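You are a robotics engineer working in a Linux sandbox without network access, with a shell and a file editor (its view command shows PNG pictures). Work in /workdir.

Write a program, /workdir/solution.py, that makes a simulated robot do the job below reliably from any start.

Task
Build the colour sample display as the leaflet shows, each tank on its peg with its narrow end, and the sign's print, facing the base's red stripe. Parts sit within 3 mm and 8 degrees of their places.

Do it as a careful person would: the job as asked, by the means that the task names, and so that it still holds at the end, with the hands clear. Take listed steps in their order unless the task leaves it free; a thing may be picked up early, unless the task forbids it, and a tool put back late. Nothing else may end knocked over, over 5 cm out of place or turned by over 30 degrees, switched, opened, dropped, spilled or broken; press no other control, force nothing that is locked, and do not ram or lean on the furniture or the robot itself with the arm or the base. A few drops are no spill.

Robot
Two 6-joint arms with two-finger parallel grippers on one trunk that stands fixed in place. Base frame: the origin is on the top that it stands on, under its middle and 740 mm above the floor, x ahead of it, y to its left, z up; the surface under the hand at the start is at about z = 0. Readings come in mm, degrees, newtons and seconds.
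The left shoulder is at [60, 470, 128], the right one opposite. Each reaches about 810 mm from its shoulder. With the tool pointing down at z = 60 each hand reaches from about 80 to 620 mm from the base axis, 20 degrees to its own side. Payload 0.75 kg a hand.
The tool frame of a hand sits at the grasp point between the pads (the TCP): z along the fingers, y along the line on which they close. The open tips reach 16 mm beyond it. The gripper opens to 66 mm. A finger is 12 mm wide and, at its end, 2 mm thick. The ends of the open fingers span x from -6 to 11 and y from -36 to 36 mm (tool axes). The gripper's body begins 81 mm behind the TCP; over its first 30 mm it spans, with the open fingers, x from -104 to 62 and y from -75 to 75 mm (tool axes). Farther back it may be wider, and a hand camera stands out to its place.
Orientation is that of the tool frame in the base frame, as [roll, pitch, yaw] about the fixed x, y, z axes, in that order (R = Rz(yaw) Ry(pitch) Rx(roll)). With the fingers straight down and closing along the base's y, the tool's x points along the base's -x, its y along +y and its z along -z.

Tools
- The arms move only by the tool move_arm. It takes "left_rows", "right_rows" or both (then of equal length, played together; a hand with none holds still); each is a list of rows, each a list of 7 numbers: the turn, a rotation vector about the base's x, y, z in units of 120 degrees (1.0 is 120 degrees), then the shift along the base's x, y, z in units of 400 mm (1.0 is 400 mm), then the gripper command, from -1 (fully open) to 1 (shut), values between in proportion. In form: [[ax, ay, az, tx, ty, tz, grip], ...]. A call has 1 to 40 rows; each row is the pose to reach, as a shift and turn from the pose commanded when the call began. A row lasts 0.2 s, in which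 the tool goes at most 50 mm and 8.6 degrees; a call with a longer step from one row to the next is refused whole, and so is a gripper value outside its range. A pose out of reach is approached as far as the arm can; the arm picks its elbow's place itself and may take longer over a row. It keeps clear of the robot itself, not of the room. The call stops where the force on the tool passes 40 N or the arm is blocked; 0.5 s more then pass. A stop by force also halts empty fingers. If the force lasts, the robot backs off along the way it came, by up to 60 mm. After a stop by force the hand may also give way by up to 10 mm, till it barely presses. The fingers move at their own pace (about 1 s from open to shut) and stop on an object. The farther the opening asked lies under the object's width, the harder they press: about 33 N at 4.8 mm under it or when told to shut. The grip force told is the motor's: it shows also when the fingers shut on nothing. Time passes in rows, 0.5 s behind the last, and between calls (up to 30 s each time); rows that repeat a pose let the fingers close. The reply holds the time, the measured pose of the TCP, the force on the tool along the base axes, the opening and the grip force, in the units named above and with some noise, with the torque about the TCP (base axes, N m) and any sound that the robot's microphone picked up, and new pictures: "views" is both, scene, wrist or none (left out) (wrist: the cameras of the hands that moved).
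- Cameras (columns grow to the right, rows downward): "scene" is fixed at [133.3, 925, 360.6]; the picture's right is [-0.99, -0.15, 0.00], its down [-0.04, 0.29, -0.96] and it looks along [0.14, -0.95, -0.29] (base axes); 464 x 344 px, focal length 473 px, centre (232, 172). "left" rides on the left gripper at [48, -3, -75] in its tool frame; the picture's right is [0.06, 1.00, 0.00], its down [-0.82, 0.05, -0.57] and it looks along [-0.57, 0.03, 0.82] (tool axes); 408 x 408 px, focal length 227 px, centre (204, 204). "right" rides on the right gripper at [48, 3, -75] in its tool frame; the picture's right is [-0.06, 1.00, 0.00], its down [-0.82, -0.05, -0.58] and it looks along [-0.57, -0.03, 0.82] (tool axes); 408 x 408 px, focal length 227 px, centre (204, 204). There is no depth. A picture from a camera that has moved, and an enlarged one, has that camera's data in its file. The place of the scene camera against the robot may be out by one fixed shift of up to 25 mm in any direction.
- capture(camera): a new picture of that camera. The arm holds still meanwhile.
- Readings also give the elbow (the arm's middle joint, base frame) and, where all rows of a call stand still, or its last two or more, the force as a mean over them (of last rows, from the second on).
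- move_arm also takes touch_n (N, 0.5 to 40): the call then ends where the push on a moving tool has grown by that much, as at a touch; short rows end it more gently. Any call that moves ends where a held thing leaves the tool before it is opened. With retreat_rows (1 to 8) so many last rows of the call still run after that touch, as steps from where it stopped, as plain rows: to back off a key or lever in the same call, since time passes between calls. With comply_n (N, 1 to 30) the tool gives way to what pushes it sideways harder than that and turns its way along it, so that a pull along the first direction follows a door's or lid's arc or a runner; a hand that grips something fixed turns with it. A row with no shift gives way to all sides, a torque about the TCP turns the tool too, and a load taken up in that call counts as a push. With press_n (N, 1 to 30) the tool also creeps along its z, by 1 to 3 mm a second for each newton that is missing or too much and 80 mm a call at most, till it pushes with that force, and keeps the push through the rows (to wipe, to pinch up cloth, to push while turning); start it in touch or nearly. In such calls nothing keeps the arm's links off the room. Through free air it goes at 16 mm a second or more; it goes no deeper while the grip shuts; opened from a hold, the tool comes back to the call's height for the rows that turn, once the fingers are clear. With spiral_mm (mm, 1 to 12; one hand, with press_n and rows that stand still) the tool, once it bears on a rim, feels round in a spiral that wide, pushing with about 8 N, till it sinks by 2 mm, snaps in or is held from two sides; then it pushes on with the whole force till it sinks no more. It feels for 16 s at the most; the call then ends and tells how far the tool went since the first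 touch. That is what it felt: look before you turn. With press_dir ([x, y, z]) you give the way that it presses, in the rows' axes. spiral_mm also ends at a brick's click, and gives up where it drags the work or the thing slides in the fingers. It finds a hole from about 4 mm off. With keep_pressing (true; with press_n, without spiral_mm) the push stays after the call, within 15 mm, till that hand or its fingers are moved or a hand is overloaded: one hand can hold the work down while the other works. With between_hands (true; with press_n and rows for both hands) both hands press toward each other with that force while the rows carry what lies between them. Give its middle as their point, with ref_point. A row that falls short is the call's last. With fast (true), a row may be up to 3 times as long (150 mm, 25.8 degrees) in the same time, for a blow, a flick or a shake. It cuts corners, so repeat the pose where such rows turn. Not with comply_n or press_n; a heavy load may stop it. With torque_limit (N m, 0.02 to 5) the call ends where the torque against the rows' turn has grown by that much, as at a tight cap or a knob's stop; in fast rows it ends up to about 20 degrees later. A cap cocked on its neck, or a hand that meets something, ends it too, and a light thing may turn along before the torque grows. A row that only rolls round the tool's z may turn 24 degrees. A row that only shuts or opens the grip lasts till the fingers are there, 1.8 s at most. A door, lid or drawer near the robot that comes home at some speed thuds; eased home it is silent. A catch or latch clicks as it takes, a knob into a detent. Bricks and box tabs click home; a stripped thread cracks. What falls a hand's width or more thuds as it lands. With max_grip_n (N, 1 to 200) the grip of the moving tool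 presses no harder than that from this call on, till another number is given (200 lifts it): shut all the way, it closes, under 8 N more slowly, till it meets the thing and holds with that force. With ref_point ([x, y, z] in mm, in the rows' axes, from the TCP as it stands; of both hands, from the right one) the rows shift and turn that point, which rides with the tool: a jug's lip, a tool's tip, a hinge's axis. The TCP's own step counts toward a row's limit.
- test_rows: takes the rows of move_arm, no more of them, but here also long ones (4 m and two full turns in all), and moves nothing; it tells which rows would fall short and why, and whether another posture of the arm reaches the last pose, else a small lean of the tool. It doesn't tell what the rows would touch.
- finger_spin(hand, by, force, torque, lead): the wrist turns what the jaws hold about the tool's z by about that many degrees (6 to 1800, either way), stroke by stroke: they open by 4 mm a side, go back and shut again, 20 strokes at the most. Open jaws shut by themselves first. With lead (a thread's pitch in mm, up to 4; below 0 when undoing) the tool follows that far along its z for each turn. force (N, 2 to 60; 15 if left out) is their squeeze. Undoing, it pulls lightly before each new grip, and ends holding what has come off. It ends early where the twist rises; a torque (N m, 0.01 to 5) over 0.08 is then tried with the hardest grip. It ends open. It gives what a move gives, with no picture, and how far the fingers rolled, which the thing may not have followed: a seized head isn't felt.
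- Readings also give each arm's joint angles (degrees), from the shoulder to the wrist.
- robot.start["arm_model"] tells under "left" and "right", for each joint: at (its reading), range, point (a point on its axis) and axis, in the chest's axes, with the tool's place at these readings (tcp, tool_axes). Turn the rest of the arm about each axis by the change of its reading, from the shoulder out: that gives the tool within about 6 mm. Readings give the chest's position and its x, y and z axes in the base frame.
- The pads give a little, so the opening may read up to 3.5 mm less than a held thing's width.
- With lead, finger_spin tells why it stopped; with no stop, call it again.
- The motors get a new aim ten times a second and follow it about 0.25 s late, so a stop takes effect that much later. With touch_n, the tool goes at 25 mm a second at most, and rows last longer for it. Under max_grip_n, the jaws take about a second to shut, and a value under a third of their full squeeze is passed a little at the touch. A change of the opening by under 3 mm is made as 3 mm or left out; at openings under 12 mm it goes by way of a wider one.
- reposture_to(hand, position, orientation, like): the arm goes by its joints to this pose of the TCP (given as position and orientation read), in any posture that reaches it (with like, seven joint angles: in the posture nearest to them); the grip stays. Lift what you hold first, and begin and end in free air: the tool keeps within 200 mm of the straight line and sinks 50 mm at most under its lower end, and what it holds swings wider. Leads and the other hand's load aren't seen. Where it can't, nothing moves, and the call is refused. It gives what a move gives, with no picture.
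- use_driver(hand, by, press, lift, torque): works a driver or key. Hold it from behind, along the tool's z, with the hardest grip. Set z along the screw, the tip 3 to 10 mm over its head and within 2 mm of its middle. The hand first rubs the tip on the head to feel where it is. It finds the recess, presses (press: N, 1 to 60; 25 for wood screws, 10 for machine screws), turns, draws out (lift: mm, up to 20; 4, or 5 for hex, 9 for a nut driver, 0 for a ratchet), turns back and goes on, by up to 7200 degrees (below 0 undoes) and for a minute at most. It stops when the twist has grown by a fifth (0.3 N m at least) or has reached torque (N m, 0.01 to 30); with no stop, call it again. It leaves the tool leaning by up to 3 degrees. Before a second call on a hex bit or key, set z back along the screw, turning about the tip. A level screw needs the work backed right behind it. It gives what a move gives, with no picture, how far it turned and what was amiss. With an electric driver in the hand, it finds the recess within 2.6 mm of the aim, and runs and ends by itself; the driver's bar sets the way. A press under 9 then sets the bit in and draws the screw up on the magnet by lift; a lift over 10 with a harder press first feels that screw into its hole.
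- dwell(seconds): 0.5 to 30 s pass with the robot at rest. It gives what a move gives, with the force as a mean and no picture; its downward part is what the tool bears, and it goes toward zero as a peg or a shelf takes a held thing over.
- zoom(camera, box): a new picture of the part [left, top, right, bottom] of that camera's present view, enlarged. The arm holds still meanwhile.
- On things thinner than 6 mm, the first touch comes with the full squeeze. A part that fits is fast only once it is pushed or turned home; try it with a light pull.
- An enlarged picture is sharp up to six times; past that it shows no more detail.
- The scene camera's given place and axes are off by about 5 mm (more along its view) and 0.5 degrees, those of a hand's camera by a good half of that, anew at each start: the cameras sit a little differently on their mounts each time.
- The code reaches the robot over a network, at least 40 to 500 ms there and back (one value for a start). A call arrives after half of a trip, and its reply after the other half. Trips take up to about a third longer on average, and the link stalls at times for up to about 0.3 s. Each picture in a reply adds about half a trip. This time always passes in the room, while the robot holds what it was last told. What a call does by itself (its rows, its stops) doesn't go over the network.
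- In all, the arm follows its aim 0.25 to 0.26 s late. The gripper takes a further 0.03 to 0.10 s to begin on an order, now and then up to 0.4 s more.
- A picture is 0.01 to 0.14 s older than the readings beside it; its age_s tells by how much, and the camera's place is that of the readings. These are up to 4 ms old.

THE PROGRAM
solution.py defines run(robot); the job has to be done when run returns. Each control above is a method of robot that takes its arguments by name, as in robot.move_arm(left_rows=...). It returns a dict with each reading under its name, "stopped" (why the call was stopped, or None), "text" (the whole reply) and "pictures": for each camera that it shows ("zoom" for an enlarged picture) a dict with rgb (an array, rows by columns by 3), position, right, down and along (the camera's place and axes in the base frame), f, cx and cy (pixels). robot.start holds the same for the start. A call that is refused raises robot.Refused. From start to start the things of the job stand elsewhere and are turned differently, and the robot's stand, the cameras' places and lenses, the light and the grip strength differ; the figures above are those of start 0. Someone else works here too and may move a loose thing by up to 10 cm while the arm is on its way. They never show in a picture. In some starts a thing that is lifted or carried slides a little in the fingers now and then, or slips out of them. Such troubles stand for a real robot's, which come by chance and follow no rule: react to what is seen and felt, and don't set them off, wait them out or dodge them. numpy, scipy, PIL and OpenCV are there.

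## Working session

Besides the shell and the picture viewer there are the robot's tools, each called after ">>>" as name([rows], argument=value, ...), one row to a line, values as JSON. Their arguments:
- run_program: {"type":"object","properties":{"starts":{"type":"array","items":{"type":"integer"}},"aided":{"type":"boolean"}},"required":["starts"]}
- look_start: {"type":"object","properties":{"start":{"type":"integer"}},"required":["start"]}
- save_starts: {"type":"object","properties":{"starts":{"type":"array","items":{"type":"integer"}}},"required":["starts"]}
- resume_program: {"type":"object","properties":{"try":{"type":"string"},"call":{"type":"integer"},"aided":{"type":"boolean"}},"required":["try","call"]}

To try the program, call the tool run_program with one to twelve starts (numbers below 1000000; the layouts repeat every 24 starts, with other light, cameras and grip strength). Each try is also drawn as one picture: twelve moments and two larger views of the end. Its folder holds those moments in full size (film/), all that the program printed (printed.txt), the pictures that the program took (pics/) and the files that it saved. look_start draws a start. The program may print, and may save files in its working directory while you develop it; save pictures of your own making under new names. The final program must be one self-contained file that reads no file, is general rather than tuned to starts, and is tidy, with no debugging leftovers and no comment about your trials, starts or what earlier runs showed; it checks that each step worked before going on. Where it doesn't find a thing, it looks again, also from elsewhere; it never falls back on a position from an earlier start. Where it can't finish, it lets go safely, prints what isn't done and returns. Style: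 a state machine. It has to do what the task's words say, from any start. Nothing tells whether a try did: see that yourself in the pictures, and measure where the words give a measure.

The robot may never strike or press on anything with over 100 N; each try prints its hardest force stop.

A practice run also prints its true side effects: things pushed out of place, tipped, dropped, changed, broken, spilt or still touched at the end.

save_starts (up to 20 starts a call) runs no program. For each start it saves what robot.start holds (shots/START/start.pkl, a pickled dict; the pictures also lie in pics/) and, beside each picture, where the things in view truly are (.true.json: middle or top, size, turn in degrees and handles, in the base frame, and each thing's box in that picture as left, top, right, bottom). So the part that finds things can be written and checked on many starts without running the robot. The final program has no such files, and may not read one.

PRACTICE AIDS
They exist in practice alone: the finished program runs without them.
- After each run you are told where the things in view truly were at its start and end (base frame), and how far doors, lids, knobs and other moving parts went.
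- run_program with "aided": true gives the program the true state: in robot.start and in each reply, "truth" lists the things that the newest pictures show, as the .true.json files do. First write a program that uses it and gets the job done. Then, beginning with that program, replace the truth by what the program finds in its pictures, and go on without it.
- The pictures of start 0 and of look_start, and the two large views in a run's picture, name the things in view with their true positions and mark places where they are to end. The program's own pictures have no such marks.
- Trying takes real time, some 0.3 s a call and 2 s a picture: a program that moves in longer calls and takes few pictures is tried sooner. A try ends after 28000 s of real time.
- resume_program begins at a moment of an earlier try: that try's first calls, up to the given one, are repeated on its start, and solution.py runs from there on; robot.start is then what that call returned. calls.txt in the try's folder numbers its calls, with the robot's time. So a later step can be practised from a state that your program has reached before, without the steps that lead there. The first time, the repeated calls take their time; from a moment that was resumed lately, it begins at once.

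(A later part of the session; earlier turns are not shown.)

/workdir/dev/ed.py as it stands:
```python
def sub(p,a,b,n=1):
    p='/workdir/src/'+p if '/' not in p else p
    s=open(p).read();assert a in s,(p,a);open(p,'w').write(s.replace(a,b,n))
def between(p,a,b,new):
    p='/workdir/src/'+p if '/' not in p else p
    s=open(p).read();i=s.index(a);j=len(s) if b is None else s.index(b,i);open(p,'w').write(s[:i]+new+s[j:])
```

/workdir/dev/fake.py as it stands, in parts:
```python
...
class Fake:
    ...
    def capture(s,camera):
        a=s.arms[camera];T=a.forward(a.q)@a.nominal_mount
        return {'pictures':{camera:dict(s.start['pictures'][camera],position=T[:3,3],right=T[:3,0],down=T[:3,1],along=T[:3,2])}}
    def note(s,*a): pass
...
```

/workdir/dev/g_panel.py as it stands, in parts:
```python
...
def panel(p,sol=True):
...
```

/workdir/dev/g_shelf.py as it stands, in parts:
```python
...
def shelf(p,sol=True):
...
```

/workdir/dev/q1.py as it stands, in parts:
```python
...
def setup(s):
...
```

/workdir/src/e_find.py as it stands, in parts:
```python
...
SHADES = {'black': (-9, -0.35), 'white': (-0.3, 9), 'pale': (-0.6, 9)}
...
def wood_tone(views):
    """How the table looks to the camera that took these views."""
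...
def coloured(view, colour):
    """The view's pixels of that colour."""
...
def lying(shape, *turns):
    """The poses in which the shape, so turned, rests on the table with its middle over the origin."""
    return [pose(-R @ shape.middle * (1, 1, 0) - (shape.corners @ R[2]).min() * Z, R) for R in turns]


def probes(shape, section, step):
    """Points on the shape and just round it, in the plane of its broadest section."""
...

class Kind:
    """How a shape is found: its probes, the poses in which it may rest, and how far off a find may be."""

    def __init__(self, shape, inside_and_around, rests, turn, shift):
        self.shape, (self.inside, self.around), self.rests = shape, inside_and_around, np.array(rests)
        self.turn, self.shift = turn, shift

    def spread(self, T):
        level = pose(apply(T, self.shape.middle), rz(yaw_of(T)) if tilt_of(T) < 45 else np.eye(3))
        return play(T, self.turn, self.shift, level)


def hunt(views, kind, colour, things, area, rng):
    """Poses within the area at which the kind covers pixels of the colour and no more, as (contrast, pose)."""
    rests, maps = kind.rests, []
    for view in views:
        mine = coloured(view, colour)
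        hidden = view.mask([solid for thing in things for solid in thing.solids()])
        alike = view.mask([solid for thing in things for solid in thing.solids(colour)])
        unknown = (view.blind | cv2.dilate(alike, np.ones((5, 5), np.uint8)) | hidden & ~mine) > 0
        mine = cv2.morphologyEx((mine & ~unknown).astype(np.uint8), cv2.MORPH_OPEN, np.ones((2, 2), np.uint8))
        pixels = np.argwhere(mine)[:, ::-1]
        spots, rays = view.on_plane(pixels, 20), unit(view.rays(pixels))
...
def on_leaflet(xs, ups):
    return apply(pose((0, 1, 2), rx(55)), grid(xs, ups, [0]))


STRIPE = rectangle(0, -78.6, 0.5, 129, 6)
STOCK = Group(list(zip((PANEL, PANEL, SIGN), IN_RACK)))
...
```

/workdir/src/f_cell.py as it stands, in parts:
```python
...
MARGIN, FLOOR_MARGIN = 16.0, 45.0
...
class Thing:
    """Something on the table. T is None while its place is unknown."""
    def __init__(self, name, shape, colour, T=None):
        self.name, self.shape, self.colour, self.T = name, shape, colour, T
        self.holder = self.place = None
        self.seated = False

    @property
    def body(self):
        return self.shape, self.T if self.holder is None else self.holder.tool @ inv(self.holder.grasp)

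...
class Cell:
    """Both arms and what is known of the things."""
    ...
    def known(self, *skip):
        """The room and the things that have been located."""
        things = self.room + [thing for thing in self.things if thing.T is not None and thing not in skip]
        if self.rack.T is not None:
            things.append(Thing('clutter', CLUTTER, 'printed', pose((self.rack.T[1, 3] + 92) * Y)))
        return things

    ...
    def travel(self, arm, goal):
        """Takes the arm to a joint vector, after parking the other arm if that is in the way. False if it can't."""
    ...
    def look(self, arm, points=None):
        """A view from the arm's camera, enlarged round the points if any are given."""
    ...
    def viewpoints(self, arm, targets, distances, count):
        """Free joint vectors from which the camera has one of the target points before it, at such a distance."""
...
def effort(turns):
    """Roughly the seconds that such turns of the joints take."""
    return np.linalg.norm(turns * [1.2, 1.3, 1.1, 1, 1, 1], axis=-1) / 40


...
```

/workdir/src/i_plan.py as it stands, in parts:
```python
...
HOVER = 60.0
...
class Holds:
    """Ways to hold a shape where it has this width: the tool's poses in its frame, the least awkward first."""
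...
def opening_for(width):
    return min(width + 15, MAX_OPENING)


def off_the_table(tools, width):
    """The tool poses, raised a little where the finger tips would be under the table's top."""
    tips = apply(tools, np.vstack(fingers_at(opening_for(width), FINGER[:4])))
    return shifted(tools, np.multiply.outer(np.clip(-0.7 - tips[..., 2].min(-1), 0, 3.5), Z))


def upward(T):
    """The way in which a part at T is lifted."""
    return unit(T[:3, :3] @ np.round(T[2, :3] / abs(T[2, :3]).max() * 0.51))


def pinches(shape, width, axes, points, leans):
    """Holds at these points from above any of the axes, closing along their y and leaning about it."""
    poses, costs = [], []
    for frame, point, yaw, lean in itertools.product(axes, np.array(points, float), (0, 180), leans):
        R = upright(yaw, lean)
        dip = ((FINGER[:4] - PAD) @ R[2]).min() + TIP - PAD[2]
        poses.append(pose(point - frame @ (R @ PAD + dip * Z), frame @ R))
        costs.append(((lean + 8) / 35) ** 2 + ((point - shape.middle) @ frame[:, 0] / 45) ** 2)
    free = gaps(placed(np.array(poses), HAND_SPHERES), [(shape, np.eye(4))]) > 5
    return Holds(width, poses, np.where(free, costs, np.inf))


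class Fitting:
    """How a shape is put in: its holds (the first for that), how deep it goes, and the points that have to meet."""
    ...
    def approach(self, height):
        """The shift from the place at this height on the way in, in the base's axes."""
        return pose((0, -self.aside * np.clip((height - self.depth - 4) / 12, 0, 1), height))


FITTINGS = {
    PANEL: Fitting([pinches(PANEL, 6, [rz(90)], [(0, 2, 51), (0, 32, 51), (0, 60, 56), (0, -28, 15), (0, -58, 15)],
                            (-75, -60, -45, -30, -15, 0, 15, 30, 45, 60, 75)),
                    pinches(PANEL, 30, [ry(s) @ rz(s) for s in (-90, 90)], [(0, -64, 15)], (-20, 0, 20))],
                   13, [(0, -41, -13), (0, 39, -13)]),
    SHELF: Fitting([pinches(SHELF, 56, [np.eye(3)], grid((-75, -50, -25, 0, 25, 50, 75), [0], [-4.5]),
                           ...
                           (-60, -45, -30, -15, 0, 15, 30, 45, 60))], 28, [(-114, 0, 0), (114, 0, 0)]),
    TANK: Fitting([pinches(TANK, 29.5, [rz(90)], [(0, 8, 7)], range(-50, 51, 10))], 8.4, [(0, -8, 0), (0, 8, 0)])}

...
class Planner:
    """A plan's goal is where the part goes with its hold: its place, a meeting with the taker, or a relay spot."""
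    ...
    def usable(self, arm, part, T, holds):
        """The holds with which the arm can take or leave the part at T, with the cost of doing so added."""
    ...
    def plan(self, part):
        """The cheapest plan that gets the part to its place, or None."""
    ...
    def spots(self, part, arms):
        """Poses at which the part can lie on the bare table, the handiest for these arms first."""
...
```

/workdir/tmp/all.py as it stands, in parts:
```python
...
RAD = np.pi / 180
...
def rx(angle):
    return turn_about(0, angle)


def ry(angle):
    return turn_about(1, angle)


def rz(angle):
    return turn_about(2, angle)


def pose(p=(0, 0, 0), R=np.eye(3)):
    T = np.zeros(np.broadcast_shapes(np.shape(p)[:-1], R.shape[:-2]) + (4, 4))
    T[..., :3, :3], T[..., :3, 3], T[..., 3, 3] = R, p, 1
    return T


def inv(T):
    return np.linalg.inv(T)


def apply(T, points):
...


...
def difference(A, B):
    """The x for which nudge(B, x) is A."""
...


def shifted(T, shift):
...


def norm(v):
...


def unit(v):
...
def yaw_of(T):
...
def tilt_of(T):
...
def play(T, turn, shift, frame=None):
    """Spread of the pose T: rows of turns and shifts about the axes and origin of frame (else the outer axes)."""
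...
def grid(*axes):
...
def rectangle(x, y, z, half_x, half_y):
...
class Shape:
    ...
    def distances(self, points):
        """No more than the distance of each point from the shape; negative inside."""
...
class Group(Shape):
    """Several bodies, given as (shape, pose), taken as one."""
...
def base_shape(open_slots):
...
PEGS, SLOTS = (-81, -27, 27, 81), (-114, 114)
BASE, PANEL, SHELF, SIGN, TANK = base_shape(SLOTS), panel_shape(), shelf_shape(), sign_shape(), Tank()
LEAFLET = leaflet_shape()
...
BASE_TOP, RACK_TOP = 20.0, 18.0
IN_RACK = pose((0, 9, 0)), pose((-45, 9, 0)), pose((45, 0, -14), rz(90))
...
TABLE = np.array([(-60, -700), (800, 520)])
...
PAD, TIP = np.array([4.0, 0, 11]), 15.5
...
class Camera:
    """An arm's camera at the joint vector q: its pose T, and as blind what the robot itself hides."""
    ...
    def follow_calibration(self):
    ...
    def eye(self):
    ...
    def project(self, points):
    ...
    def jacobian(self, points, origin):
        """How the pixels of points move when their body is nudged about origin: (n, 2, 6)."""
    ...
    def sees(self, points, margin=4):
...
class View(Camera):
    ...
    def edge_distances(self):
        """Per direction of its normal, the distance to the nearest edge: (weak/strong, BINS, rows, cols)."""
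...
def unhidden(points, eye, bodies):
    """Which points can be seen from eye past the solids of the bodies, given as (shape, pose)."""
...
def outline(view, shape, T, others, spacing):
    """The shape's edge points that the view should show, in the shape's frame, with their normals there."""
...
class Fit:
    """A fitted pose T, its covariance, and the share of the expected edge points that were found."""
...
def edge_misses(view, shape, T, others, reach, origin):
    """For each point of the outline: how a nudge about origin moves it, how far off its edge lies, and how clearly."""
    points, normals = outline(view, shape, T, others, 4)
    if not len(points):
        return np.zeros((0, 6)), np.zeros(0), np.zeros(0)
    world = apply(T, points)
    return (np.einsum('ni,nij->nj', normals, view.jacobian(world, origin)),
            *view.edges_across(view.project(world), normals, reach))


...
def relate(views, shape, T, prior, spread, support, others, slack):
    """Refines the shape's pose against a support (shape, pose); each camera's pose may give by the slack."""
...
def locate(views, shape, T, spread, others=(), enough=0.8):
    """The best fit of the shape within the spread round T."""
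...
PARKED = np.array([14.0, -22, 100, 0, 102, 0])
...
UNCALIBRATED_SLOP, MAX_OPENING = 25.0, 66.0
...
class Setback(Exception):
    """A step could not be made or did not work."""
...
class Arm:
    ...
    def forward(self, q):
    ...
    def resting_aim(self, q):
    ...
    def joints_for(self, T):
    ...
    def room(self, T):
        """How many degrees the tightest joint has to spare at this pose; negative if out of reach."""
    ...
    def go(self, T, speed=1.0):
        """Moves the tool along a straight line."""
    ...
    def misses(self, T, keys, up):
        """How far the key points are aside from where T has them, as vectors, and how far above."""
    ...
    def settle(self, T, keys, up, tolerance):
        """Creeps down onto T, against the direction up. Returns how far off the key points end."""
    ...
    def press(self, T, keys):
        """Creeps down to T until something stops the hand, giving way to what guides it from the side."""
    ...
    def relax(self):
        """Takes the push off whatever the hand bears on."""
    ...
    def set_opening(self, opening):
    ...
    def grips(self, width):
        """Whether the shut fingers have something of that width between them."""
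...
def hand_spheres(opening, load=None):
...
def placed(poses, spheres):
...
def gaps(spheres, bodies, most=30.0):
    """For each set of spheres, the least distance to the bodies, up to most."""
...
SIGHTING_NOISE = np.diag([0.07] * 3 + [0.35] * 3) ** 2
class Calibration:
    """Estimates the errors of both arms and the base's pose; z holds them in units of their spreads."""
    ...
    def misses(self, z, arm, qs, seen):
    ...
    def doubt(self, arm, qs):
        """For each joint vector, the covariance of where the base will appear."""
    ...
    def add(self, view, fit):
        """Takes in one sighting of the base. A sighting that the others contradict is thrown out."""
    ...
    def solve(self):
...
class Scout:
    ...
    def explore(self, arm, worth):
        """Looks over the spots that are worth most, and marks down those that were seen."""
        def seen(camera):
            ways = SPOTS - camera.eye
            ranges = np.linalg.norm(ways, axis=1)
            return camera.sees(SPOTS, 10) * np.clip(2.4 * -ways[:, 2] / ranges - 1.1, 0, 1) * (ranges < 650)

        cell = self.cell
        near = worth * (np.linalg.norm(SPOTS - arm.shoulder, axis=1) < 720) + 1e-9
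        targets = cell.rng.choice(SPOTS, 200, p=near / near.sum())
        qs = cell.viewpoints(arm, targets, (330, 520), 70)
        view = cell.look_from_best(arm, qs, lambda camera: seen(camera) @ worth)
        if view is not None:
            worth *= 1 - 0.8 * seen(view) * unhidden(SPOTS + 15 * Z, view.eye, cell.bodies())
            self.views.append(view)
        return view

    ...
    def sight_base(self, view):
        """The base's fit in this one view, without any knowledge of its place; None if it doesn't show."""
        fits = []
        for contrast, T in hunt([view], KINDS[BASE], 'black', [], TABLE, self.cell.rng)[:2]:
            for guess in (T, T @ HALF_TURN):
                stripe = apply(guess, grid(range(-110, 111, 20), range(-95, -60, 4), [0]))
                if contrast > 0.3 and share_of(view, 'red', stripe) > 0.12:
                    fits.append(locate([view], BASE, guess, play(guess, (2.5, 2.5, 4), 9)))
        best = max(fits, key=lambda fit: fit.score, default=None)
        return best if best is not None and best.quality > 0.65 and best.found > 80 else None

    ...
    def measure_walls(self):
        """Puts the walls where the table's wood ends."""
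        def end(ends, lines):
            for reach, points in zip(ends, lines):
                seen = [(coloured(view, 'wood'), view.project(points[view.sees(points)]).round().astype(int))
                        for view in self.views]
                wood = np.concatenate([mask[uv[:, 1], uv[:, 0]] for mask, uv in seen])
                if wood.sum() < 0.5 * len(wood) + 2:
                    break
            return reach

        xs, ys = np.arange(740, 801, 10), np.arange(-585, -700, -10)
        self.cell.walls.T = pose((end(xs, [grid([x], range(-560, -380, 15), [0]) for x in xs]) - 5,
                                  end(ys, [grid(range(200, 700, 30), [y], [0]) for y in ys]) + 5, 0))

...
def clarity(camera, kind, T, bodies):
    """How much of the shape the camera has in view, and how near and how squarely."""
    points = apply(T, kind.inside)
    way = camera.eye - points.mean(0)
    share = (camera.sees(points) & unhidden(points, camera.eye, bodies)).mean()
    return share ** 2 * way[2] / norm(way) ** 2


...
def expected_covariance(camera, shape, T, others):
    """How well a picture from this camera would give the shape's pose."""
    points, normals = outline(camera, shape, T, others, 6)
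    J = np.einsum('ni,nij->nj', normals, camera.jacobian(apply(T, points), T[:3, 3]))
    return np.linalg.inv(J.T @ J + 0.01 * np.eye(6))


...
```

```bash
cd /workdir && cat > src/h_scout.py <<'E'


# ----------------------------------------------------------------------------------------------
# Scouting: surveying the table, and finding and measuring the things on it
# ----------------------------------------------------------------------------------------------
SPOTS = grid(np.arange(0, 800, 30), np.arange(-690, 470, 30), [15])
HALF_TURN = pose(R=rz(180))
PRINTED_BAND = grid(range(-90, 91, 3), [0], range(38, 62, 3))


class Scout:
    """Takes the pictures of the table. views holds those of the survey."""

    def __init__(self, cell):
        self.cell = cell
        self.views, self.plain = [], None

    def explore(self, arm, worth):
        """Looks over the spots that are worth most, and marks down those that were seen."""
        def seen(camera):
            ways = SPOTS - camera.eye
            ranges = np.linalg.norm(ways, axis=1)
            return camera.sees(SPOTS, 10) * np.clip(2.4 * -ways[:, 2] / ranges - 1.1, 0, 1) * (ranges < 650)

        cell = self.cell
        arm.set_opening(MAX_OPENING)
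        worth *= cell.walls.shape.distances(apply(inv(cell.walls.T), SPOTS)) > -110 * (cell.rack.T is None)
        near = worth * (np.linalg.norm(SPOTS - arm.shoulder, axis=1) < 720) + 1e-9
        qs = cell.viewpoints(arm, cell.rng.choice(SPOTS, 200, p=near / near.sum()), (330, 520), 70)
        view = cell.look_from_best(arm, qs, lambda camera: seen(camera) @ worth)
        if view is not None:
            worth *= 1 - 0.8 * seen(view) * unhidden(SPOTS + 15 * Z, view.eye, cell.bodies())
        return view

    def survey(self, arm, count):
        """Looks over the arm's own side of the table, and learns how its camera sees the wood."""
        worth = np.clip(1 - arm.side * SPOTS[:, 1] / 120, 0, 1)
        self.views += [view for view in (self.explore(arm, worth) for _ in range(count)) if view is not None]
        arm.wood = wood_tone([view for view in self.views if view.arm is arm] or [self.cell.look(arm)])

    # Calibrating
    def sight_base(self, view):
        """The base's fit in this one view, without any knowledge of its place; None if it doesn't show."""
        fits = []
        for contrast, T in hunt([view], KINDS[BASE], 'black', [], self.cell.rng)[:2]:
            for guess in (T, T @ HALF_TURN):
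                stripe = apply(guess, grid(range(-110, 111, 20), range(-95, -60, 4), [0]))
                if contrast > 0.3 and share_of(view, 'red', stripe) > 0.12:
                    fits.append(locate([view], BASE, guess, play(guess, (2.5, 2.5, 4), 9)))
        best = max(fits, key=lambda fit: fit.score, default=None)
        return best if best is not None and best.quality > 0.65 and best.found > 80 else None

    def first_sighting(self):
        """A calibration begun from the survey's best sight of the base; None if there is none."""
        sightings = [(view, self.sight_base(view)) for view in self.views]
        sightings = [(view, fit) for view, fit in sightings if fit is not None]
        if not sightings:
            return None
        view, fit = max(sightings, key=lambda sighting: sighting[1].score)
        calibration = Calibration(self.cell.arms, pose(fit.T[:3, 3] * (1, 1, 0) + BASE_TOP * Z, rz(yaw_of(fit.T))))
        for view, fit in sightings:
            calibration.add(view, fit)
        return calibration

    def calibrate(self, arm, calibration, count):
        """Adds so many sightings from the postures that tell most. False if the base won't show as expected."""
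        def worth(camera):
            covariance = expected_covariance(camera, BASE, base, []) + SIGHTING_NOISE
            whole = camera.sees(apply(base, KINDS[BASE].inside)).mean()
            return whole * np.linalg.slogdet(np.eye(6) + np.linalg.solve(covariance, doubts[bytes(camera.q)]))[1]

        wanted = len(calibration.sightings[arm]) + count
        for _ in range(2 * count):
            base = calibration.base()
            qs = self.cell.viewpoints(arm, base[None, :3, 3], (235, 380), 60)
            doubts = dict(zip(map(bytes, qs), calibration.doubt(arm, qs)))
            view = self.cell.look_from_best(arm, qs, worth)
            if view is not None:
                fit = locate([view], BASE, base, 1.3 * np.linalg.cholesky(calibration.doubt(arm, view.q[None])[0]).T)
                fit = fit if fit.quality > 0.65 else self.sight_base(view)
                if fit is not None:
                    calibration.add(view, fit)
            if len(calibration.sightings[arm]) >= wanted:
                return True
        return False

    # What the survey shows
    def measure_walls(self):
        """Puts the walls where the table's wood ends."""
        def end(ends, lines):
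            for reach, points in zip(ends, lines):
                wood = np.concatenate([colour_at(view, 'wood', points) for view in self.views])
                if wood.sum() < 0.5 * len(wood) + 2:
                    break
            return reach

        xs, ys = np.arange(740, 801, 10), np.arange(-585, -700, -10)
        self.cell.walls.T = pose((end(xs, [grid([x], range(-560, -380, 15), [0]) for x in xs]) - 5,
                                  end(ys, [grid(range(200, 700, 30), [y], [0]) for y in ys]) + 5, 0))

    def bare(self, points):
        """Which of these points are over plain wood."""
        size = np.ptp(TABLE, axis=0) // 5
        if self.plain is None:
            squares = grid(*(np.arange(low, high, 5) + 2.5 for low, high in TABLE.T), [0])
            votes = np.zeros(len(squares))
            for view in self.views:
                seen = np.flatnonzero(view.sees(squares) & (unit(view.eye - squares)[:, 2] > 0.65))
                seen = seen[unhidden(squares[seen] + Z, view.eye, self.cell.bodies())]
                u, v = view.project(squares[seen]).round().astype(int).T
                smooth = view.edge_distances()[1][:, v, u].min(0) > 8
                votes[seen] += np.where(coloured(view, 'wood')[v, u] & smooth, 1, -2)
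            self.plain = cv2.erode((votes > 0).reshape(size).astype(np.uint8), np.ones((3, 3), np.uint8))
        i, j = np.moveaxis(np.clip((points[..., :2] - TABLE[0]) // 5, 0, size - 1).astype(int), -1, 0)
        return self.plain[i, j] > 0

    # Finding things
    def identify(self, thing, views, decoys=()):
        """The likeliest pose at which the views show the thing's colour in its shape, or None."""
        cell, kind, fits = self.cell, thing.kind, []
        bodies = cell.bodies(thing)
        finds = hunt(views, kind, thing.colour, cell.known(thing) + list(decoys), cell.rng)
        for contrast, T in finds[:4]:
            if contrast > max(0.15, 0.6 * finds[0][0]) and not any(fit.quality > 0.68 for _, fit in fits):
                clearest = sorted(views, key=lambda view: -clarity(view, kind, T, bodies))[:3]
                fits += [(contrast, locate(clearest, kind.shape, guess, kind.spread(guess), bodies, 0.68))
                         for guess in kind.ways_round(T)]
        fits = [(contrast + fit.quality, fit.T) for contrast, fit in fits if fit.quality > 0.45]
        return max(fits, key=lambda fit: fit[0], default=(0, None))[1]

    def recognise(self, thing, view, guesses, spread):
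        """Whether the view shows the thing at about one of the guesses. If so, its pose is brought up to date."""
        kind, bodies = thing.kind, self.cell.bodies(thing)
        best = max((locate([view], kind.shape, T, spread(T), bodies, 0.75) for T in guesses), key=lambda fit: fit.quality)
        if best.quality < 0.55 or best.found < 20 or not shows_colour(view, thing, best.T, bodies):
            return False
        thing.T = best.T
        return True

    def inspect(self, thing):
        """A close look at where the thing should be. Returns whether it is there, and the arm that looked."""
        def worth(camera):
            share = (camera.sees(inside) & unhidden(inside, camera.eye, bodies)).mean()
            return share ** 2 / (0.7 + pose_error(camera, thing.shape, T, bodies, apply(T, thing.shape.box)))

        cell, T = self.cell, thing.T
        middle, size = apply(T, thing.shape.middle), norm(thing.shape.box[0] - thing.shape.middle)
        inside, bodies = apply(T, thing.kind.inside), cell.bodies(thing)
        for arm in sorted(cell.arms, key=lambda arm: norm(arm.shoulder - middle)):
            if arm.part is None:
                arm.set_opening(MAX_OPENING)
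                qs = cell.viewpoints(arm, middle[None], (150 + 0.5 * size, 350 + 0.5 * size), 40)
                view = cell.look_from_best(arm, qs, worth, round_about(thing, 25))
                if view is not None:
                    there = self.recognise(thing, view, thing.kind.ways_round(T), thing.kind.spread)
                    if there and thing.shape is SIGN:
                        thing.T = print_side_right(view, thing.T)
                    return there, arm
        return False, None

    def find(self, thing):
        """Makes sure where the thing is: looks where it was, else round there, else all over the table."""
        cell, decoys = self.cell, []
        worth = np.ones(len(SPOTS))
        if thing.T is not None:
            worth += 10 * np.exp(-(np.linalg.norm(SPOTS - thing.T[:3, 3], axis=1) / 170) ** 2)
        for turn in range(20):
            view = None
            if thing.T is not None:
                there, arm = self.inspect(thing)
                if there:
                    return True
                decoys = decoys[-2:] + [Thing('decoy', thing.shape, 'printed', thing.T)] * (turn > 0)
                thing.T, view = None, arm and cell.look(arm)
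            if view is None:
                spot = cell.rng.choice(SPOTS, p=worth ** 2 / (worth ** 2).sum())
                view = self.explore(min(cell.arms, key=lambda arm: norm(arm.shoulder - spot)), worth)
            if view is not None:
                thing.T = self.identify(thing, [view], decoys)
        thing.T = None
        return False

    def find_rack(self, racked):
        """Finds the rack by the parts that stand in it, given as (part, its pose in the rack)."""
        cell = self.cell
        stock = Thing('stock', Group([(part.shape, P) for part, P in racked]), 'teal', cell.rack.T)
        stock.kind = stock_kind(stock.shape)
        for thing in [cell.rack] + [part for part, _ in racked]:
            thing.T = None
        if stock.T is None:
            stock.T = self.identify(stock, self.views)
        cell.rack.T = stock.T
        if self.find(stock):
            for part, P in racked:
                part.T = stock.T @ P
        cell.rack.T = stock.T
        return stock.T is not None


def round_about(thing, margin):
    shape, T = thing.body
    return apply(T, shape.box + margin * np.sign(shape.box - shape.middle))


def clarity(camera, kind, T, bodies):
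    """How much of the shape the camera has in view, and how near and how squarely."""
    points = apply(T, kind.inside)
    way = camera.eye - points.mean(0)
    share = (camera.sees(points) & unhidden(points, camera.eye, bodies)).mean()
    return share ** 2 * way[2] / norm(way) ** 2


def colour_at(view, colour, points):
    """For those of the points that are in view, whether they have this colour."""
    u, v = view.project(points[view.sees(points)]).round().astype(int).T
    return coloured(view, colour)[v, u]


def share_of(view, colour, points):
    marks = colour_at(view, colour, points)
    return marks.sum() / (len(marks) + 1)


def shows_colour(view, thing, T, bodies):
    """Whether the thing's colour is there. The flat parts are not asked: their shade goes with the angle."""
    points = apply(T, thing.kind.inside)
    return thing.shape is not TANK or share_of(view, thing.colour, points[unhidden(points, view.eye, bodies)]) > 0.35


def print_side_right(view, T):
    """The sign's pose T, turned round if the face in view belies where its print is."""
    way = unit(view.eye - T[:3, 3]) @ -T[:3, 1]
    band = colour_at(view, 'teal', apply(T, PRINTED_BAND))
    if abs(way) > 0.3 and len(band) > 150 and (band.mean() > 0.97 if way > 0 else band.mean() < 0.8):
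        return T @ HALF_TURN
    return T


def expected_covariance(camera, shape, T, others):
    """How well a picture from this camera would give the shape's pose."""
    points, normals = outline(camera, shape, T, others, 6)
    J = np.einsum('ni,nij->nj', normals, camera.jacobian(apply(T, points), T[:3, 3]))
    return np.linalg.inv(J.T @ J + 0.01 * np.eye(6))


def pose_error(camera, shape, T, others, points):
    """By about how many mm a picture from this camera would misplace these points of the shape."""
    J = np.concatenate([np.cross(points[:, None] - T[:3, 3], np.eye(3)) * RAD, np.tile(np.eye(3), (len(points), 1, 1))], 2)
    return np.sqrt(np.einsum('nij,jk,nik', J, expected_covariance(camera, shape, T, others), J) / len(points))
E
cat > dev/e1.py <<'E'
from ed import *
between('e_find.py','class Kind:','def hunt(','''class Kind:
    """How a shape is found: its probes, the poses in which it may rest, and how far off a find may be."""

    def __init__(self, shape, inside_and_around, rests, turn, shift, two_ways=False, area=TABLE):
        self.shape, (self.inside, self.around), self.rests = shape, inside_and_around, np.array(rests)
        self.turn, self.shift, self.two_ways, self.area = turn, shift, two_ways, area

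    def spread(self, T):
        level = pose(apply(T, self.shape.middle), rz(yaw_of(T)) if tilt_of(T) < 45 else np.eye(3))
        return play(T, self.turn, self.shift, level)

    def ways_round(self, T):
        """T, and T turned round if the colour's patch doesn't tell the two apart."""
        middle = pose(apply(T, self.inside.mean(0)))
        return [T, middle @ pose(R=rz(180)) @ inv(middle) @ T][:1 + self.two_ways]


''')
sub('e_find.py','''def hunt(views, kind, colour, things, area, rng):
    """Poses within the area at which the kind covers pixels of the colour and no more, as (contrast, pose)."""
    rests, maps = kind.rests, []''','''def hunt(views, kind, colour, things, rng):
    """Poses at which the kind covers pixels of the colour and no more, as (contrast, pose)."""
    rests, area, maps = kind.rests, kind.area, []''')
between('e_find.py','STRIPE = ',None,'''def stock_kind(shape):
    """The parts in the rack are found together, by the sign's colour."""
    return Kind(shape, [apply(IN_RACK[2], points) for points in probes(SIGN, pose(R=rx(90)), 2.5)],
                [pose(RACK_TOP * Z)], (0.5, 0.5, 2), (6, 6, 1), True)


STRIPE = rectangle(0, -78.6, 0.5, 129, 6)
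KINDS = {kind.shape: kind for kind in (
    Kind(BASE, probes(BASE, pose(-5 * Z), 3), [pose(BASE_TOP * Z)], (0.2, 0.2, 3), (6, 6, 0.7), True),
    Kind(LEAFLET, (on_leaflet((-198, -180, -90, 0, 90, 180, 198), (12, 35, 80, 150)), np.vstack([
        on_leaflet((-226, 226), (0, 15, 30, 50, 75)), grid(range(-200, 201, 40), [-13], [0])])),
        [pose((0, -95, 0))], (0.5, 0.2, 4), (12, 9, 1.5), area=np.array([(400, -300), (800, 300)])),
    Kind(SHELF, probes(SHELF, pose(-3 * Z), 2.5),
         [pose(6 * Z), pose(22 * Z), pose(15 * Z, ry(5)), pose(20 * Z, rx(17))], (7, 3, 2), (5, 4, 4)),
    Kind(PANEL, probes(PANEL, pose(R=ry(90)), 2), lying(PANEL, ry(90), ry(-90)), 3, 4),
    Kind(SIGN, probes(SIGN, pose(R=rx(90)), 2), lying(SIGN, rx(90), rx(-90)), 3, 4),
    Kind(TANK, probes(TANK, pose(11 * Z), 1.6), [np.eye(4)], (0.5, 0.5, 10), (4, 4, 1.5), True))}
''')
sub('f_cell.py','''        self.holder = self.place = None
        self.seated = False
''','''        self.kind, self.holder, self.place, self.seated = KINDS.get(shape), None, None, False
''')
sub('i_plan.py','''    TANK: Fitting([pinches(TANK, 29.5, [rz(90)], [(0, 8, 7)], range(-50, 51, 10))], 8.4''','''    TANK: Fitting([pinches(TANK, 29.5, [rz(90)], [(0, 8, 7)], range(-50, 51, 10)),
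                   pinches(TANK, 52, [np.eye(3)], [(0, 0, 7)], range(-50, 51, 10), 4)], 8.4''')
sub('i_plan.py','def pinches(shape, width, axes, points, leans):','def pinches(shape, width, axes, points, leans, cost=0):')
sub('i_plan.py','costs.append(((lean','costs.append(cost + ((lean')
E
cd dev && python3 e1.py && cd .. && cat > src/j_hands.py <<'E'


# ----------------------------------------------------------------------------------------------
# Handling: picking a part up, passing it on, and seating it. A step that doesn't work raises a Setback.
# ----------------------------------------------------------------------------------------------
PAD_KEYS = PAD + np.outer((-12, 12), X)


def slide_spread(T, tool, turn=0.0, shift=0.0):
    """How a part at T may have slid in the tool's fingers, with some more play all round."""
    return play(T, np.array([1.5, 5, 3]) + turn, np.array([4, 1.5, 4]) + shift, tool @ pose(PAD))


class Hands:
    def __init__(self, cell, scout):
        self.cell, self.scout = cell, scout

    def reach(self, arm, tool):
        """Travels to a pose from which close work begins, and to which the hand goes back after it."""
        if not self.cell.travel(arm, arm.joints_for(tool)):
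            raise Setback('no free way')
        arm.way_out = tool

    def withdraw(self, arm):
        way_out, arm.way_out = arm.way_out, None
        if way_out is not None:
            arm.go(way_out, 0.5)

    def close_on(self, hold, tool, up):
        """Brings the open fingers in along -up to the tool pose and shuts them."""
        arm = hold.arm
        arm.go(shifted(tool, 9 * up), 0.5)
        if arm.settle(tool, PAD_KEYS, up, 1.3) > 4:
            raise Setback('the fingers did not get round the part')
        arm.set_opening(0)
        if not arm.grips(hold.width):
            raise Setback('the fingers did not shut on the part')

    def let_go(self, arm):
        arm.relax()
        part, arm.part = arm.part, None
        if part.holder is arm:
            part.T, part.holder = part.body[1], None
        arm.set_opening(opening_for(arm.width))

    def check_grip(self, arm):
        if not arm.grips(arm.width):
            raise Setback('the part has left the fingers')

    def pick(self, part, hold):
        arm = hold.arm
        arm.set_opening(opening_for(hold.width))
        for _ in range(3):
            planned, up = part.T, upward(part.T)
            self.reach(arm, shifted(off_the_table(planned @ hold.grasp, hold.width), HOVER * up))
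            view = self.cell.look(arm, round_about(part, 12))
            if not self.scout.recognise(part, view, [planned], lambda T: 0.6 * part.kind.spread(T)):
                raise Setback('the part is not where it was')
            if norm(difference(part.T @ hold.grasp, planned @ hold.grasp)) < 10:
                break
        tool = off_the_table(part.T @ hold.grasp, hold.width)
        arm.way_out = shifted(tool, HOVER * up)
        self.close_on(hold, tool, up)
        arm.part, arm.grasp, arm.width, part.holder = part, inv(part.T) @ tool, hold.width, arm
        arm.go(shifted(tool, 20 * up), 0.3)
        self.withdraw(arm)
        self.check_grip(arm)

    def hand_over(self, part, meeting, take):
        giver, taker = part.holder, take.arm
        taker.set_opening(opening_for(take.width))
        self.reach(giver, meeting @ giver.grasp)
        giver.way_out = None
        self.reach(taker, part.body[1] @ take.grasp @ pose(-HOVER * Z))
        self.check_grip(giver)
        T = part.body[1]
        view = self.cell.look(taker, round_about(part, 12))
        fit = locate([view], part.shape, T, slide_spread(T, giver.tool, 0.5, 2), enough=0.7)
        if fit.quality < 0.45:
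            raise Setback('the part does not show in the other hand')
        giver.grasp, tool = inv(fit.T) @ giver.tool, fit.T @ take.grasp
        spheres = placed(tool[None], hand_spheres(opening_for(take.width)))
        if gaps(spheres, giver.bodies())[0] < 4 or taker.room(tool) < 1:
            raise Setback('the part has slid too far for this hold')
        taker.way_out = tool @ pose(-HOVER * Z)
        self.close_on(take, tool, -tool[:3, 2])
        taker.part, taker.grasp, taker.width, taker.way_out, part.holder = part, take.grasp, take.width, None, taker
        giver.way_out = giver.tool @ pose(-HOVER * Z)
        self.let_go(giver)
        self.withdraw(giver)
        self.check_grip(taker)

    def set_down(self, part, spot):
        arm = part.holder
        self.reach(arm, shifted(spot @ arm.grasp, HOVER * Z))
        self.check_grip(arm)
        T = part.body[1]
        fit = locate([self.cell.look(arm, round_about(part, 10))], part.shape, T, slide_spread(T, arm.tool), enough=0.7)
        if fit.quality > 0.5:
            arm.grasp = inv(fit.T) @ arm.tool
        tool = off_the_table(spot @ arm.grasp, arm.width)
        arm.go(shifted(tool, 9 * Z), 0.4)
        arm.press(shifted(tool, -2 * Z), PAD_KEYS)
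        self.let_go(arm)
        part.T = spot
        self.withdraw(arm)

    # Seating
    def support(self, part):
        """What the part's place is measured against, in the base's frame, and the things that make it up."""
        cell = self.cell
        if part.shape is TANK:
            things = [shelf for shelf in cell.shelves if shelf.place[2, 3] == part.place[2, 3]]
            return Group([(SHELF, things[0].place)]), things
        panels = [panel for panel in cell.panels if panel.seated and panel is not part]
        base = base_shape([x for x in SLOTS if all(panel.place[0, 3] != x for panel in panels)])
        return Group([(base, np.eye(4))] + [(PANEL, panel.place) for panel in panels]), [cell.base] + panels

    def post_observer(self, arm, part, place, worker):
        """Takes a free arm to where its camera best shows the part at its place. False if there is no such spot."""
        def worth(camera):
            errors = (pose_error(camera, part.shape, T, [(support, base)] + others, keys),
                      pose_error(camera, support, base, [(part.shape, T)] + others, keys))
            return 1 / (0.1 + np.hypot(*errors)) ** 2

        cell, fitting, base = self.cell, FITTINGS[part.shape], self.cell.base.T
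        support, members = self.support(part)
        T, others = shifted(place, (fitting.depth + 10) * Z), cell.bodies(part, *members)
        keys = apply(T, fitting.keys)
        arm.set_opening(MAX_OPENING)
        qs = cell.viewpoints(arm, apply(T, part.shape.middle)[None] - 20 * Z, (200, 420), 120)
        for q in worker if len(qs) else []:
            qs = qs[gaps(arm.spheres(qs, MAX_OPENING), arm.other.bodies(q), 60.0) > 2 * MARGIN]
        return cell.go_to_best(arm, qs[:60], worth)

    def measure(self, part, arms, spread):
        """The part's fit against its support in these arms' cameras, as if the base were where it is believed to be."""
        cell, (shape, T) = self.cell, part.body
        support, members = self.support(part)
        base, others = cell.base.T, cell.bodies(part, *members)
        nearby = apply(base, support.skin)
        nearby = nearby[np.linalg.norm(nearby - apply(T, shape.middle), axis=1) < (120 if shape is TANK else 260)]
        views = [cell.look(arm, np.vstack([round_about(part, 8), nearby])) for arm in arms]
        frame = pose(T[:3, 3])
        for view in views:
            fit = locate([view], support, base, play(base, 0.4, 2.5, frame), [(shape, T)] + others, 0.7)
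            if fit.quality < 0.4 and fit.score < -30:
                raise Setback('the display is not where it was')
            view.T = base @ inv(fit.T) @ view.T
        fit = locate(views, shape, T, spread, [(support, base)] + others, 0.7)
        fit = relate(views, shape, fit.T, T, spread, (support, base), others, play(T, 0.3, 2.5))
        if fit.quality < 0.4 or fit.found < 20 or not shows_colour(views[0], part, fit.T, others):
            raise Setback('the part does not show where it should be')
        return fit

    def seat(self, part, place):
        """Puts the part in, measuring it against its support on the way, and lets go once it is home."""
        def tool_at(height):
            return cell.base.T @ fitting.approach(height) @ inv(cell.base.T) @ place @ arm.grasp

        def remeasure(looseness):
            self.check_grip(arm)
            fit = self.measure(part, arms, looseness * slide_spread(part.body[1], arm.tool))
            arm.grasp = inv(fit.T) @ arm.tool
            return fit.T

        cell, arm, fitting = self.cell, part.holder, FITTINGS[part.shape]
        self.reach(arm, tool_at(HOVER))
        arms = [arm]
        if part.shape is not TANK and self.post_observer(arm.other, part, place, [arm.q, arm.joints_for(tool_at(0))]):
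            arms.append(arm.other)
        remeasure(1)
        for _ in range(4):
            if min(arm.room(tool_at(height)) for height in (0, HOVER)) < -0.5:
                raise Setback('the place is out of reach with this hold')
            arm.way_out = tool_at(HOVER)
            arm.go(tool_at(fitting.depth + 16), 0.5)
            remeasure(0.5)
            keys = apply(inv(arm.grasp), fitting.keys)
            arm.settle(tool_at(fitting.depth + 2), keys, Z, 0.8)
            arm.press(tool_at(0), keys)
            shift, turn = off_by(part, remeasure(0.7), place)
            if shift < 3 and turn < 6:
                break
            arm.go(shifted(arm.tool, 6 * Z), 0.3)
        else:
            raise Setback('the part does not go in')
        self.let_go(arm)
        part.T, part.seated = place, True
        self.withdraw(arm)
        self.check_seated(part, arms)

    def check_seated(self, part, arms):
        place, part.seated = part.T, False
        fit = self.measure(part, arms, play(place, 2.5, (1.5, 1.5, 3)))
        shift, turn = off_by(part, fit.T, place)
        if shift > 3 or turn > 7:
            part.T = fit.T
            raise Setback('the part is not home')
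        part.seated = True


def off_by(part, T, place):
    """How far (mm) the farthest of the part's key points is from its place, and by how much it is turned."""
    keys = FITTINGS[part.shape].keys
    return np.linalg.norm(apply(T, keys) - apply(place, keys), axis=1).max(), norm(difference(T, place)[:3])
E
cat > src/k_builder.py <<'E'


# ----------------------------------------------------------------------------------------------
# The job, as a state machine: each state is a method that returns the next one
# ----------------------------------------------------------------------------------------------
SURVEY_VIEWS, SIGHTINGS, MAX_SETBACKS = 6, 8, 8


class Builder:
    def __init__(self, robot):
        self.cell = Cell(robot)
        self.scout = Scout(self.cell)
        self.planner, self.hands = Planner(self.cell, self.scout), Hands(self.cell, self.scout)
        self.part = self.plan = None
        self.setbacks, self.abandoned = collections.Counter(), {}

    def run(self):
        state = self.survey
        while state is not None:
            try:
                state = state()
            except Setback as setback:
                state = self.recover(setback)

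    # Getting ready
    def survey(self):
        for arm in self.cell.arms:
            self.scout.survey(arm, SURVEY_VIEWS)
        return self.calibrate

    def calibrate(self):
        cell, scout = self.cell, self.scout
        calibration = scout.first_sighting()
        if calibration is None or not all(scout.calibrate(arm, calibration, SIGHTINGS) for arm in cell.arms[::-1]):
            raise Setback('the base was not seen well enough')
        cell.base.T = calibration.base()
        for view in scout.views:
            view.follow_calibration()
        return self.take_stock

    def take_stock(self):
        cell, scout = self.cell, self.scout
        scout.measure_walls()
        cell.leaflet.T = scout.identify(cell.leaflet, scout.views)
        if not scout.find_rack(list(zip(cell.panels + [cell.sign], IN_RACK))):
            raise Setback('the rack was not found')
        for part in cell.shelves + sorted(cell.tanks, key=lambda tank: tank.colour in SHADES):
            part.T = scout.identify(part, scout.views)
        return self.choose_part

    # One part after the other, in the leaflet's order
    def choose_part(self):
        cell = self.cell
        frame_stands = not any(part in self.abandoned for part in cell.panels + cell.shelves)
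        self.plan = None
        self.part = next((part for part in cell.parts if not part.seated and part not in self.abandoned), None)
        return self.find_part if self.part is not None and frame_stands else self.finish

    def find_part(self):
        if not self.scout.find(self.part):
            self.setbacks[self.part] += MAX_SETBACKS // 3
            raise Setback('it was not found')
        return self.make_plan

    def make_plan(self):
        self.plan = self.planner.plan(self.part)
        if self.plan is None:
            self.setbacks[self.part] += 1
            raise Setback('there is no way to take it to its place')
        if self.part.holder is None:
            return self.pick
        return self.hand_over if self.plan.taker else self.relay if self.plan.relay else self.seat

    def pick(self):
        self.hands.pick(self.part, self.plan.hold)
        return self.make_plan

    def hand_over(self):
        self.hands.hand_over(self.part, self.plan.goal, self.plan.taker)
        return self.make_plan

    def relay(self):
        self.hands.set_down(self.part, self.plan.goal)
        return self.find_part

    def seat(self):
        self.hands.seat(self.part, self.plan.goal)
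        return self.choose_part

    # When a step fails
    def recover(self, setback):
        """Frees the hands from their close work, and picks the state in which to go on."""
        part = self.part
        self.setbacks[part] += 1
        if self.plan is not None:
            self.planner.failed.append((part, self.plan.hold))
            self.plan = None
        for arm in self.cell.arms:
            try:
                if arm.part is not None and not arm.grips(arm.width):
                    self.hands.let_go(arm)
                elif arm.part is None and arm.grip == 1:
                    arm.set_opening(opening_for(arm.opening + 5))
                self.hands.withdraw(arm)
            except Setback:
                self.setbacks[part] += 1
        if self.setbacks[part] > MAX_SETBACKS:
            self.abandoned[part] = str(setback)
            return self.finish if part is None else self.put_aside
        if part is None:
            return self.survey if self.cell.base.T is None else self.take_stock
        return self.find_part if part.holder is None else self.make_plan

    def put_aside(self):
        """Lays a part that can't be placed on the table."""
        part, arm = self.part, self.part.holder
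        for spot in self.planner.spots(part, [arm])[:60] if arm else []:
            if len(self.planner.usable(arm, part, spot, Holds(arm.width, [arm.grasp], [0])).poses):
                self.hands.set_down(part, spot)
                break
        return self.choose_part

    def finish(self):
        for arm in self.cell.arms:
            try:
                self.cell.travel(arm, PARKED)
            except Setback as setback:
                print(f'The {arm.name} arm was not parked: {setback}.')
        for part in self.cell.parts:
            if not part.seated:
                print(f'Not done: {part.name}, {self.abandoned.get(part, "as an earlier step is not done")}.')


def run(robot):
    Builder(robot).run()
E
cat > dev/e1.py <<'E'
from ed import *
between('f_cell.py','    def look_from_best','def effort','''    def go_to_best(self, arm, qs, worth):
        """Goes to the viewpoint whose camera is worth most, given the way there. False if none can be reached."""
        values = np.array([worth(Camera(arm, q)) / (1 + effort(q - arm.q) / 25) for q in qs])
        return any(values[k] > 0 and self.travel(arm, qs[k]) for k in np.argsort(-values)[:4])

    def look_from_best(self, arm, qs, worth, points=None):
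        return self.look(arm, points) if self.go_to_best(arm, qs, worth) else None


''')
E
cd dev && python3 e1.py && cd .. && cat > dev/x6.py <<'E'
# development harness: traces what the program does
import time,pickle,traceback,os
np.set_printoptions(precision=1,suppress=True,linewidth=220)
TR=open('trace.txt','w');CTX={'t':0,'n':0}
def say(*a): print(f"[{CTX['n']} {CTX['t']:.0f}s]",*a,file=TR,flush=True)
class Rec2(Recorder):
    def _put(s,name,kw,r):
        if name!='start': CTX['n']+=1
        CTX['t']=r.get('time',CTX['t']);CTX['last']=r;super()._put(name,kw,r)
def wrap(owner,name,after=None,before=None):
    f=owner[name] if isinstance(owner,dict) else getattr(owner,name)
    def g(*a,**k):
        if before: before(*a,**k)
        t=time.process_time();r=f(*a,**k)
        if after: after(r,time.process_time()-t,*a,**k)
        return r
    g.__name__=name
    if isinstance(owner,dict): owner[name]=g
    else: setattr(owner,name,g)
def P(T): return 'None' if T is None else f'{T[:3,3]} y{yaw_of(T):.1f} t{tilt_of(T):.1f}'
def snapshot(b):
    c=b.cell
    return dict(arms=[{k:getattr(a,k) for k in('errors','slop','wood','grasp','width','q','aim','grip','opening','way_out')}|{'part':a.part and c.things.index(a.part)} for a in c.arms],
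                things=[(t.T,t.seated) for t in c.things],walls=c.walls.T,part=b.part and c.things.index(b.part),plain=b.scout.plain)
def instrument(robot,b):
    c=b.cell
    for st in 'survey calibrate take_stock choose_part find_part make_plan pick hand_over relay seat put_aside review finish'.split():
        if hasattr(Builder,st): wrap(Builder,st,before=lambda s,st=st:(robot.note('state',st,CTX['n'],snapshot(s)),say('==',st,s.part.name if s.part else '') if st not in('choose_part','make_plan') else 0))
    wrap(Builder,'recover',before=lambda s,e:say('!!! SETBACK',e,'openings',[a.opening for a in c.arms]))
    def looked(v,t,cell,arm,points=None): v.n=CTX['n'];robot.note('view',arm.name,v.q,arm.opening,arm.other.q,arm.other.opening,v.n,snapshot(b))
    wrap(Cell,'look',looked)
    wrap(Scout,'identify',lambda r,t,s,th,V,*a:say(' identify',th.name,P(r),f'{t:.1f}s'))
    wrap(Scout,'recognise',lambda r,t,s,th,v,G,sp:say(' recognise',th.name,r,P(th.T),'d',difference(th.T,G[0]),'q',CTX['q'][-len(G):],f'{t:.1f}s'))
    CTX['q']=[]
    def located(f,t,V,shape,T,*a,**k):
        CTX['q'].append(round(f.quality,2))
        if c.base.T is not None: robot.note('fit',[getattr(v,'n',0) for v in V],[v.T for v in V],next((n for n in('PANEL','SHELF','SIGN','TANK','BASE','LEAFLET') if globals()[n] is shape),'GROUP'),T,f.T,f.quality,CTX['n'])
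        CTX.setdefault('fits',[]).append((f,T))
    wrap(globals(),'locate',located)
    def measured(f,t,h,part,arms,sp):
        F=CTX['fits'][-len(arms)-1:];B=inv(c.base.T);rel=difference(B@f.T,part.place)
        if abs(rel[2])>90: rel=difference(B@f.T,part.place@HALF_TURN)
        robot.note('measure',c.things.index(part),f.T,f.covariance,CTX['n'])
        say('  measure',' '.join(f'anchor {x.quality:.2f}/{x.found:.0f} {norm(apply(x.T@inv(T),f.T[:3,3])-f.T[:3,3]):.1f}' for x,T in F[:-1]),f'q {f.quality:.2f}/{f.found:.0f} d',difference(f.T,F[-1][1]),'rel',rel,f'{t:.1f}s')
    wrap(Hands,'measure',measured)
    wrap(Planner,'plan',lambda p,t,s,part:say(' plan',None if p is None else (f'{p.cost:.1f}',p.hold.arm.name,'H' if p.taker else 'R' if p.relay else 'D',p.hold.width,apply(p.hold.grasp,PAD),f'lean {180-tilt_of(p.hold.grasp):.0f}',f'goal {p.goal[:3,3]}'),f'{t:.1f}s'))
    def mark(*a,**k): CTX['n0']=CTX['n']
    wrap(Arm,'settle',lambda r,t,a,T,k,up,tol:say('  settle',CTX['n']-CTX['n0'],f'steps, off {r:.1f}'),mark)
    wrap(Arm,'press',lambda r,t,a,T,k:say('  press',CTX['n']-CTX['n0'],'steps',a.misses(T,k,Z)[0].mean(0),f'{a.misses(T,k,Z)[1]:.1f}','push',(a.forward(a.aim)-a.forward(a.resting_aim(a.q)))[:3,3]),mark)
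    wrap(Hands,'close_on',lambda r,t,h,hold,*a:say('  closed',hold.arm.opening))
    wrap(Hands,'post_observer',lambda r,t,*a:say('  observer',r,f'{t:.1f}s'))
    wrap(Scout,'calibrate',lambda r,t,s,arm,cal,n:say(' calibrated',arm.name,r,len(cal.sightings[arm]),P(cal.base())))
    wrap(Scout,'measure_walls',lambda r,t,s:say(' walls',c.walls.T[:2,3]))
    wrap(Cell,'travel',lambda r,t,*a:r or say('  travel failed',f'{t:.1f}s'))
def run(robot):
    robot=Rec2(robot);b=Builder(robot);instrument(robot,b)
    if 'cell' in globals().get('HOOKS',{}): HOOKS['cell'](robot,b)
    try: b.run()
    except Exception: traceback.print_exc(file=TR);raise
    finally: robot.note('state','end',CTX['n'],snapshot(b));say('END',sum(p.seated for p in b.cell.parts),f'cpu {time.process_time():.0f}')
E
cat > dev/f1.py <<'E'
"""dry run of the whole state machine against the kinematic stand-in, with perception stubbed"""
from q1 import *
import fake,lib
class F(Fake):
    def move_arm(s,**k):
        r=super().move_arm(**k)
        for n in('left','right'):
            if s.r[n+'_opening']<.1: s.r[n+'_opening']=r[n+'_opening']=s.width-1
        return r
    def zoom(s,camera,box): return {'pictures':{'zoom':s.capture(camera)['pictures'][camera]}}
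lib.locate=lambda V,sh,T,*a,**k:Fit(T,np.eye(6),np.ones(100))
lib.relate=lambda V,sh,T,*a,**k:Fit(T,np.eye(6),np.ones(100))
lib.shows_colour=lambda *a:True
lib.print_side_right=lambda v,T:T
import q1;q1.Fake=F
for s in map(int,sys.argv[1:]):
    c,sc,pl=setup(s);b=Builder(c.robot);b.cell,b.scout,b.planner,b.hands=c,sc,pl,Hands(c,sc);t=time.time();ev=[]
    co=b.hands.close_on
    def close(hold,*a): c.robot.width=hold.width;co(hold,*a)
    b.hands.close_on=close;rec=b.recover
    def recover(e): ev.append(f'{b.part.name}: {e}');return rec(e)
    b.recover=recover;b.survey=b.choose_part;b.run()
    print(s,sum(p.seated for p in c.parts),'calls',c.robot.calls,'rows',c.robot.rows,f'{time.time()-t:.0f}s',ev[:6],flush=True)
E
python3 dev/f1.py 0
```

```text
Not done: side panel, the part does not go in.
Not done: side panel, as an earlier step is not done.
Not done: shelf, as an earlier step is not done.
Not done: shelf, as an earlier step is not done.
Not done: blue tank, as an earlier step is not done.
Not done: purple tank, as an earlier step is not done.
Not done: black tank, as an earlier step is not done.
Not done: white tank, as an earlier step is not done.
Not done: red tank, as an earlier step is not done.
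Not done: orange tank, as an earlier step is not done.
Not done: yellow tank, as an earlier step is not done.
Not done: green tank, as an earlier step is not done.
Not done: sign, as an earlier step is not done.
0 0 calls 691 rows 1807 41s ['side panel: the part does not go in', 'side panel: the part does not go in', 'side panel: the part does not go in', 'side panel: the part does not go in', 'side panel: the part does not go in', 'side panel: the part does not go in']
```

```bash
cd /workdir && sed -i 's/^lib.shows_colour=/lib.off_by=lambda *a:(0,0)\nlib.shows_colour=/' dev/f1.py && (python3 dev/f1.py 0 8 > tmp/o1 2>&1 & python3 dev/f1.py 14 12 > tmp/o2 2>&1; wait; cat tmp/o1 tmp/o2)
```

```text
0 13 calls 517 rows 2049 125s ['red tank: the fingers did not get round the part']
8 13 calls 553 rows 2367 81s ['red tank: no free way', 'red tank: there is no way to take it to its place', 'red tank: there is no way to take it to its place', 'red tank: no free way', 'red tank: there is no way to take it to its place', 'sign: no free way']
14 13 calls 566 rows 2300 103s ['purple tank: the fingers did not get round the part']
Not done: side panel, no free way.
Not done: side panel, as an earlier step is not done.
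Not done: shelf, as an earlier step is not done.
Not done: shelf, as an earlier step is not done.
Not done: blue tank, as an earlier step is not done.
Not done: purple tank, as an earlier step is not done.
Not done: black tank, as an earlier step is not done.
Not done: white tank, as an earlier step is not done.
Not done: red tank, as an earlier step is not done.
Not done: orange tank, as an earlier step is not done.
Not done: yellow tank, as an earlier step is not done.
Not done: green tank, as an earlier step is not done.
Not done: sign, as an earlier step is not done.
12 0 calls 33 rows 338 43s ['side panel: no free way', 'side panel: no free way', 'side panel: no free way', 'side panel: no free way', 'side panel: no free way', 'side panel: no free way']
```

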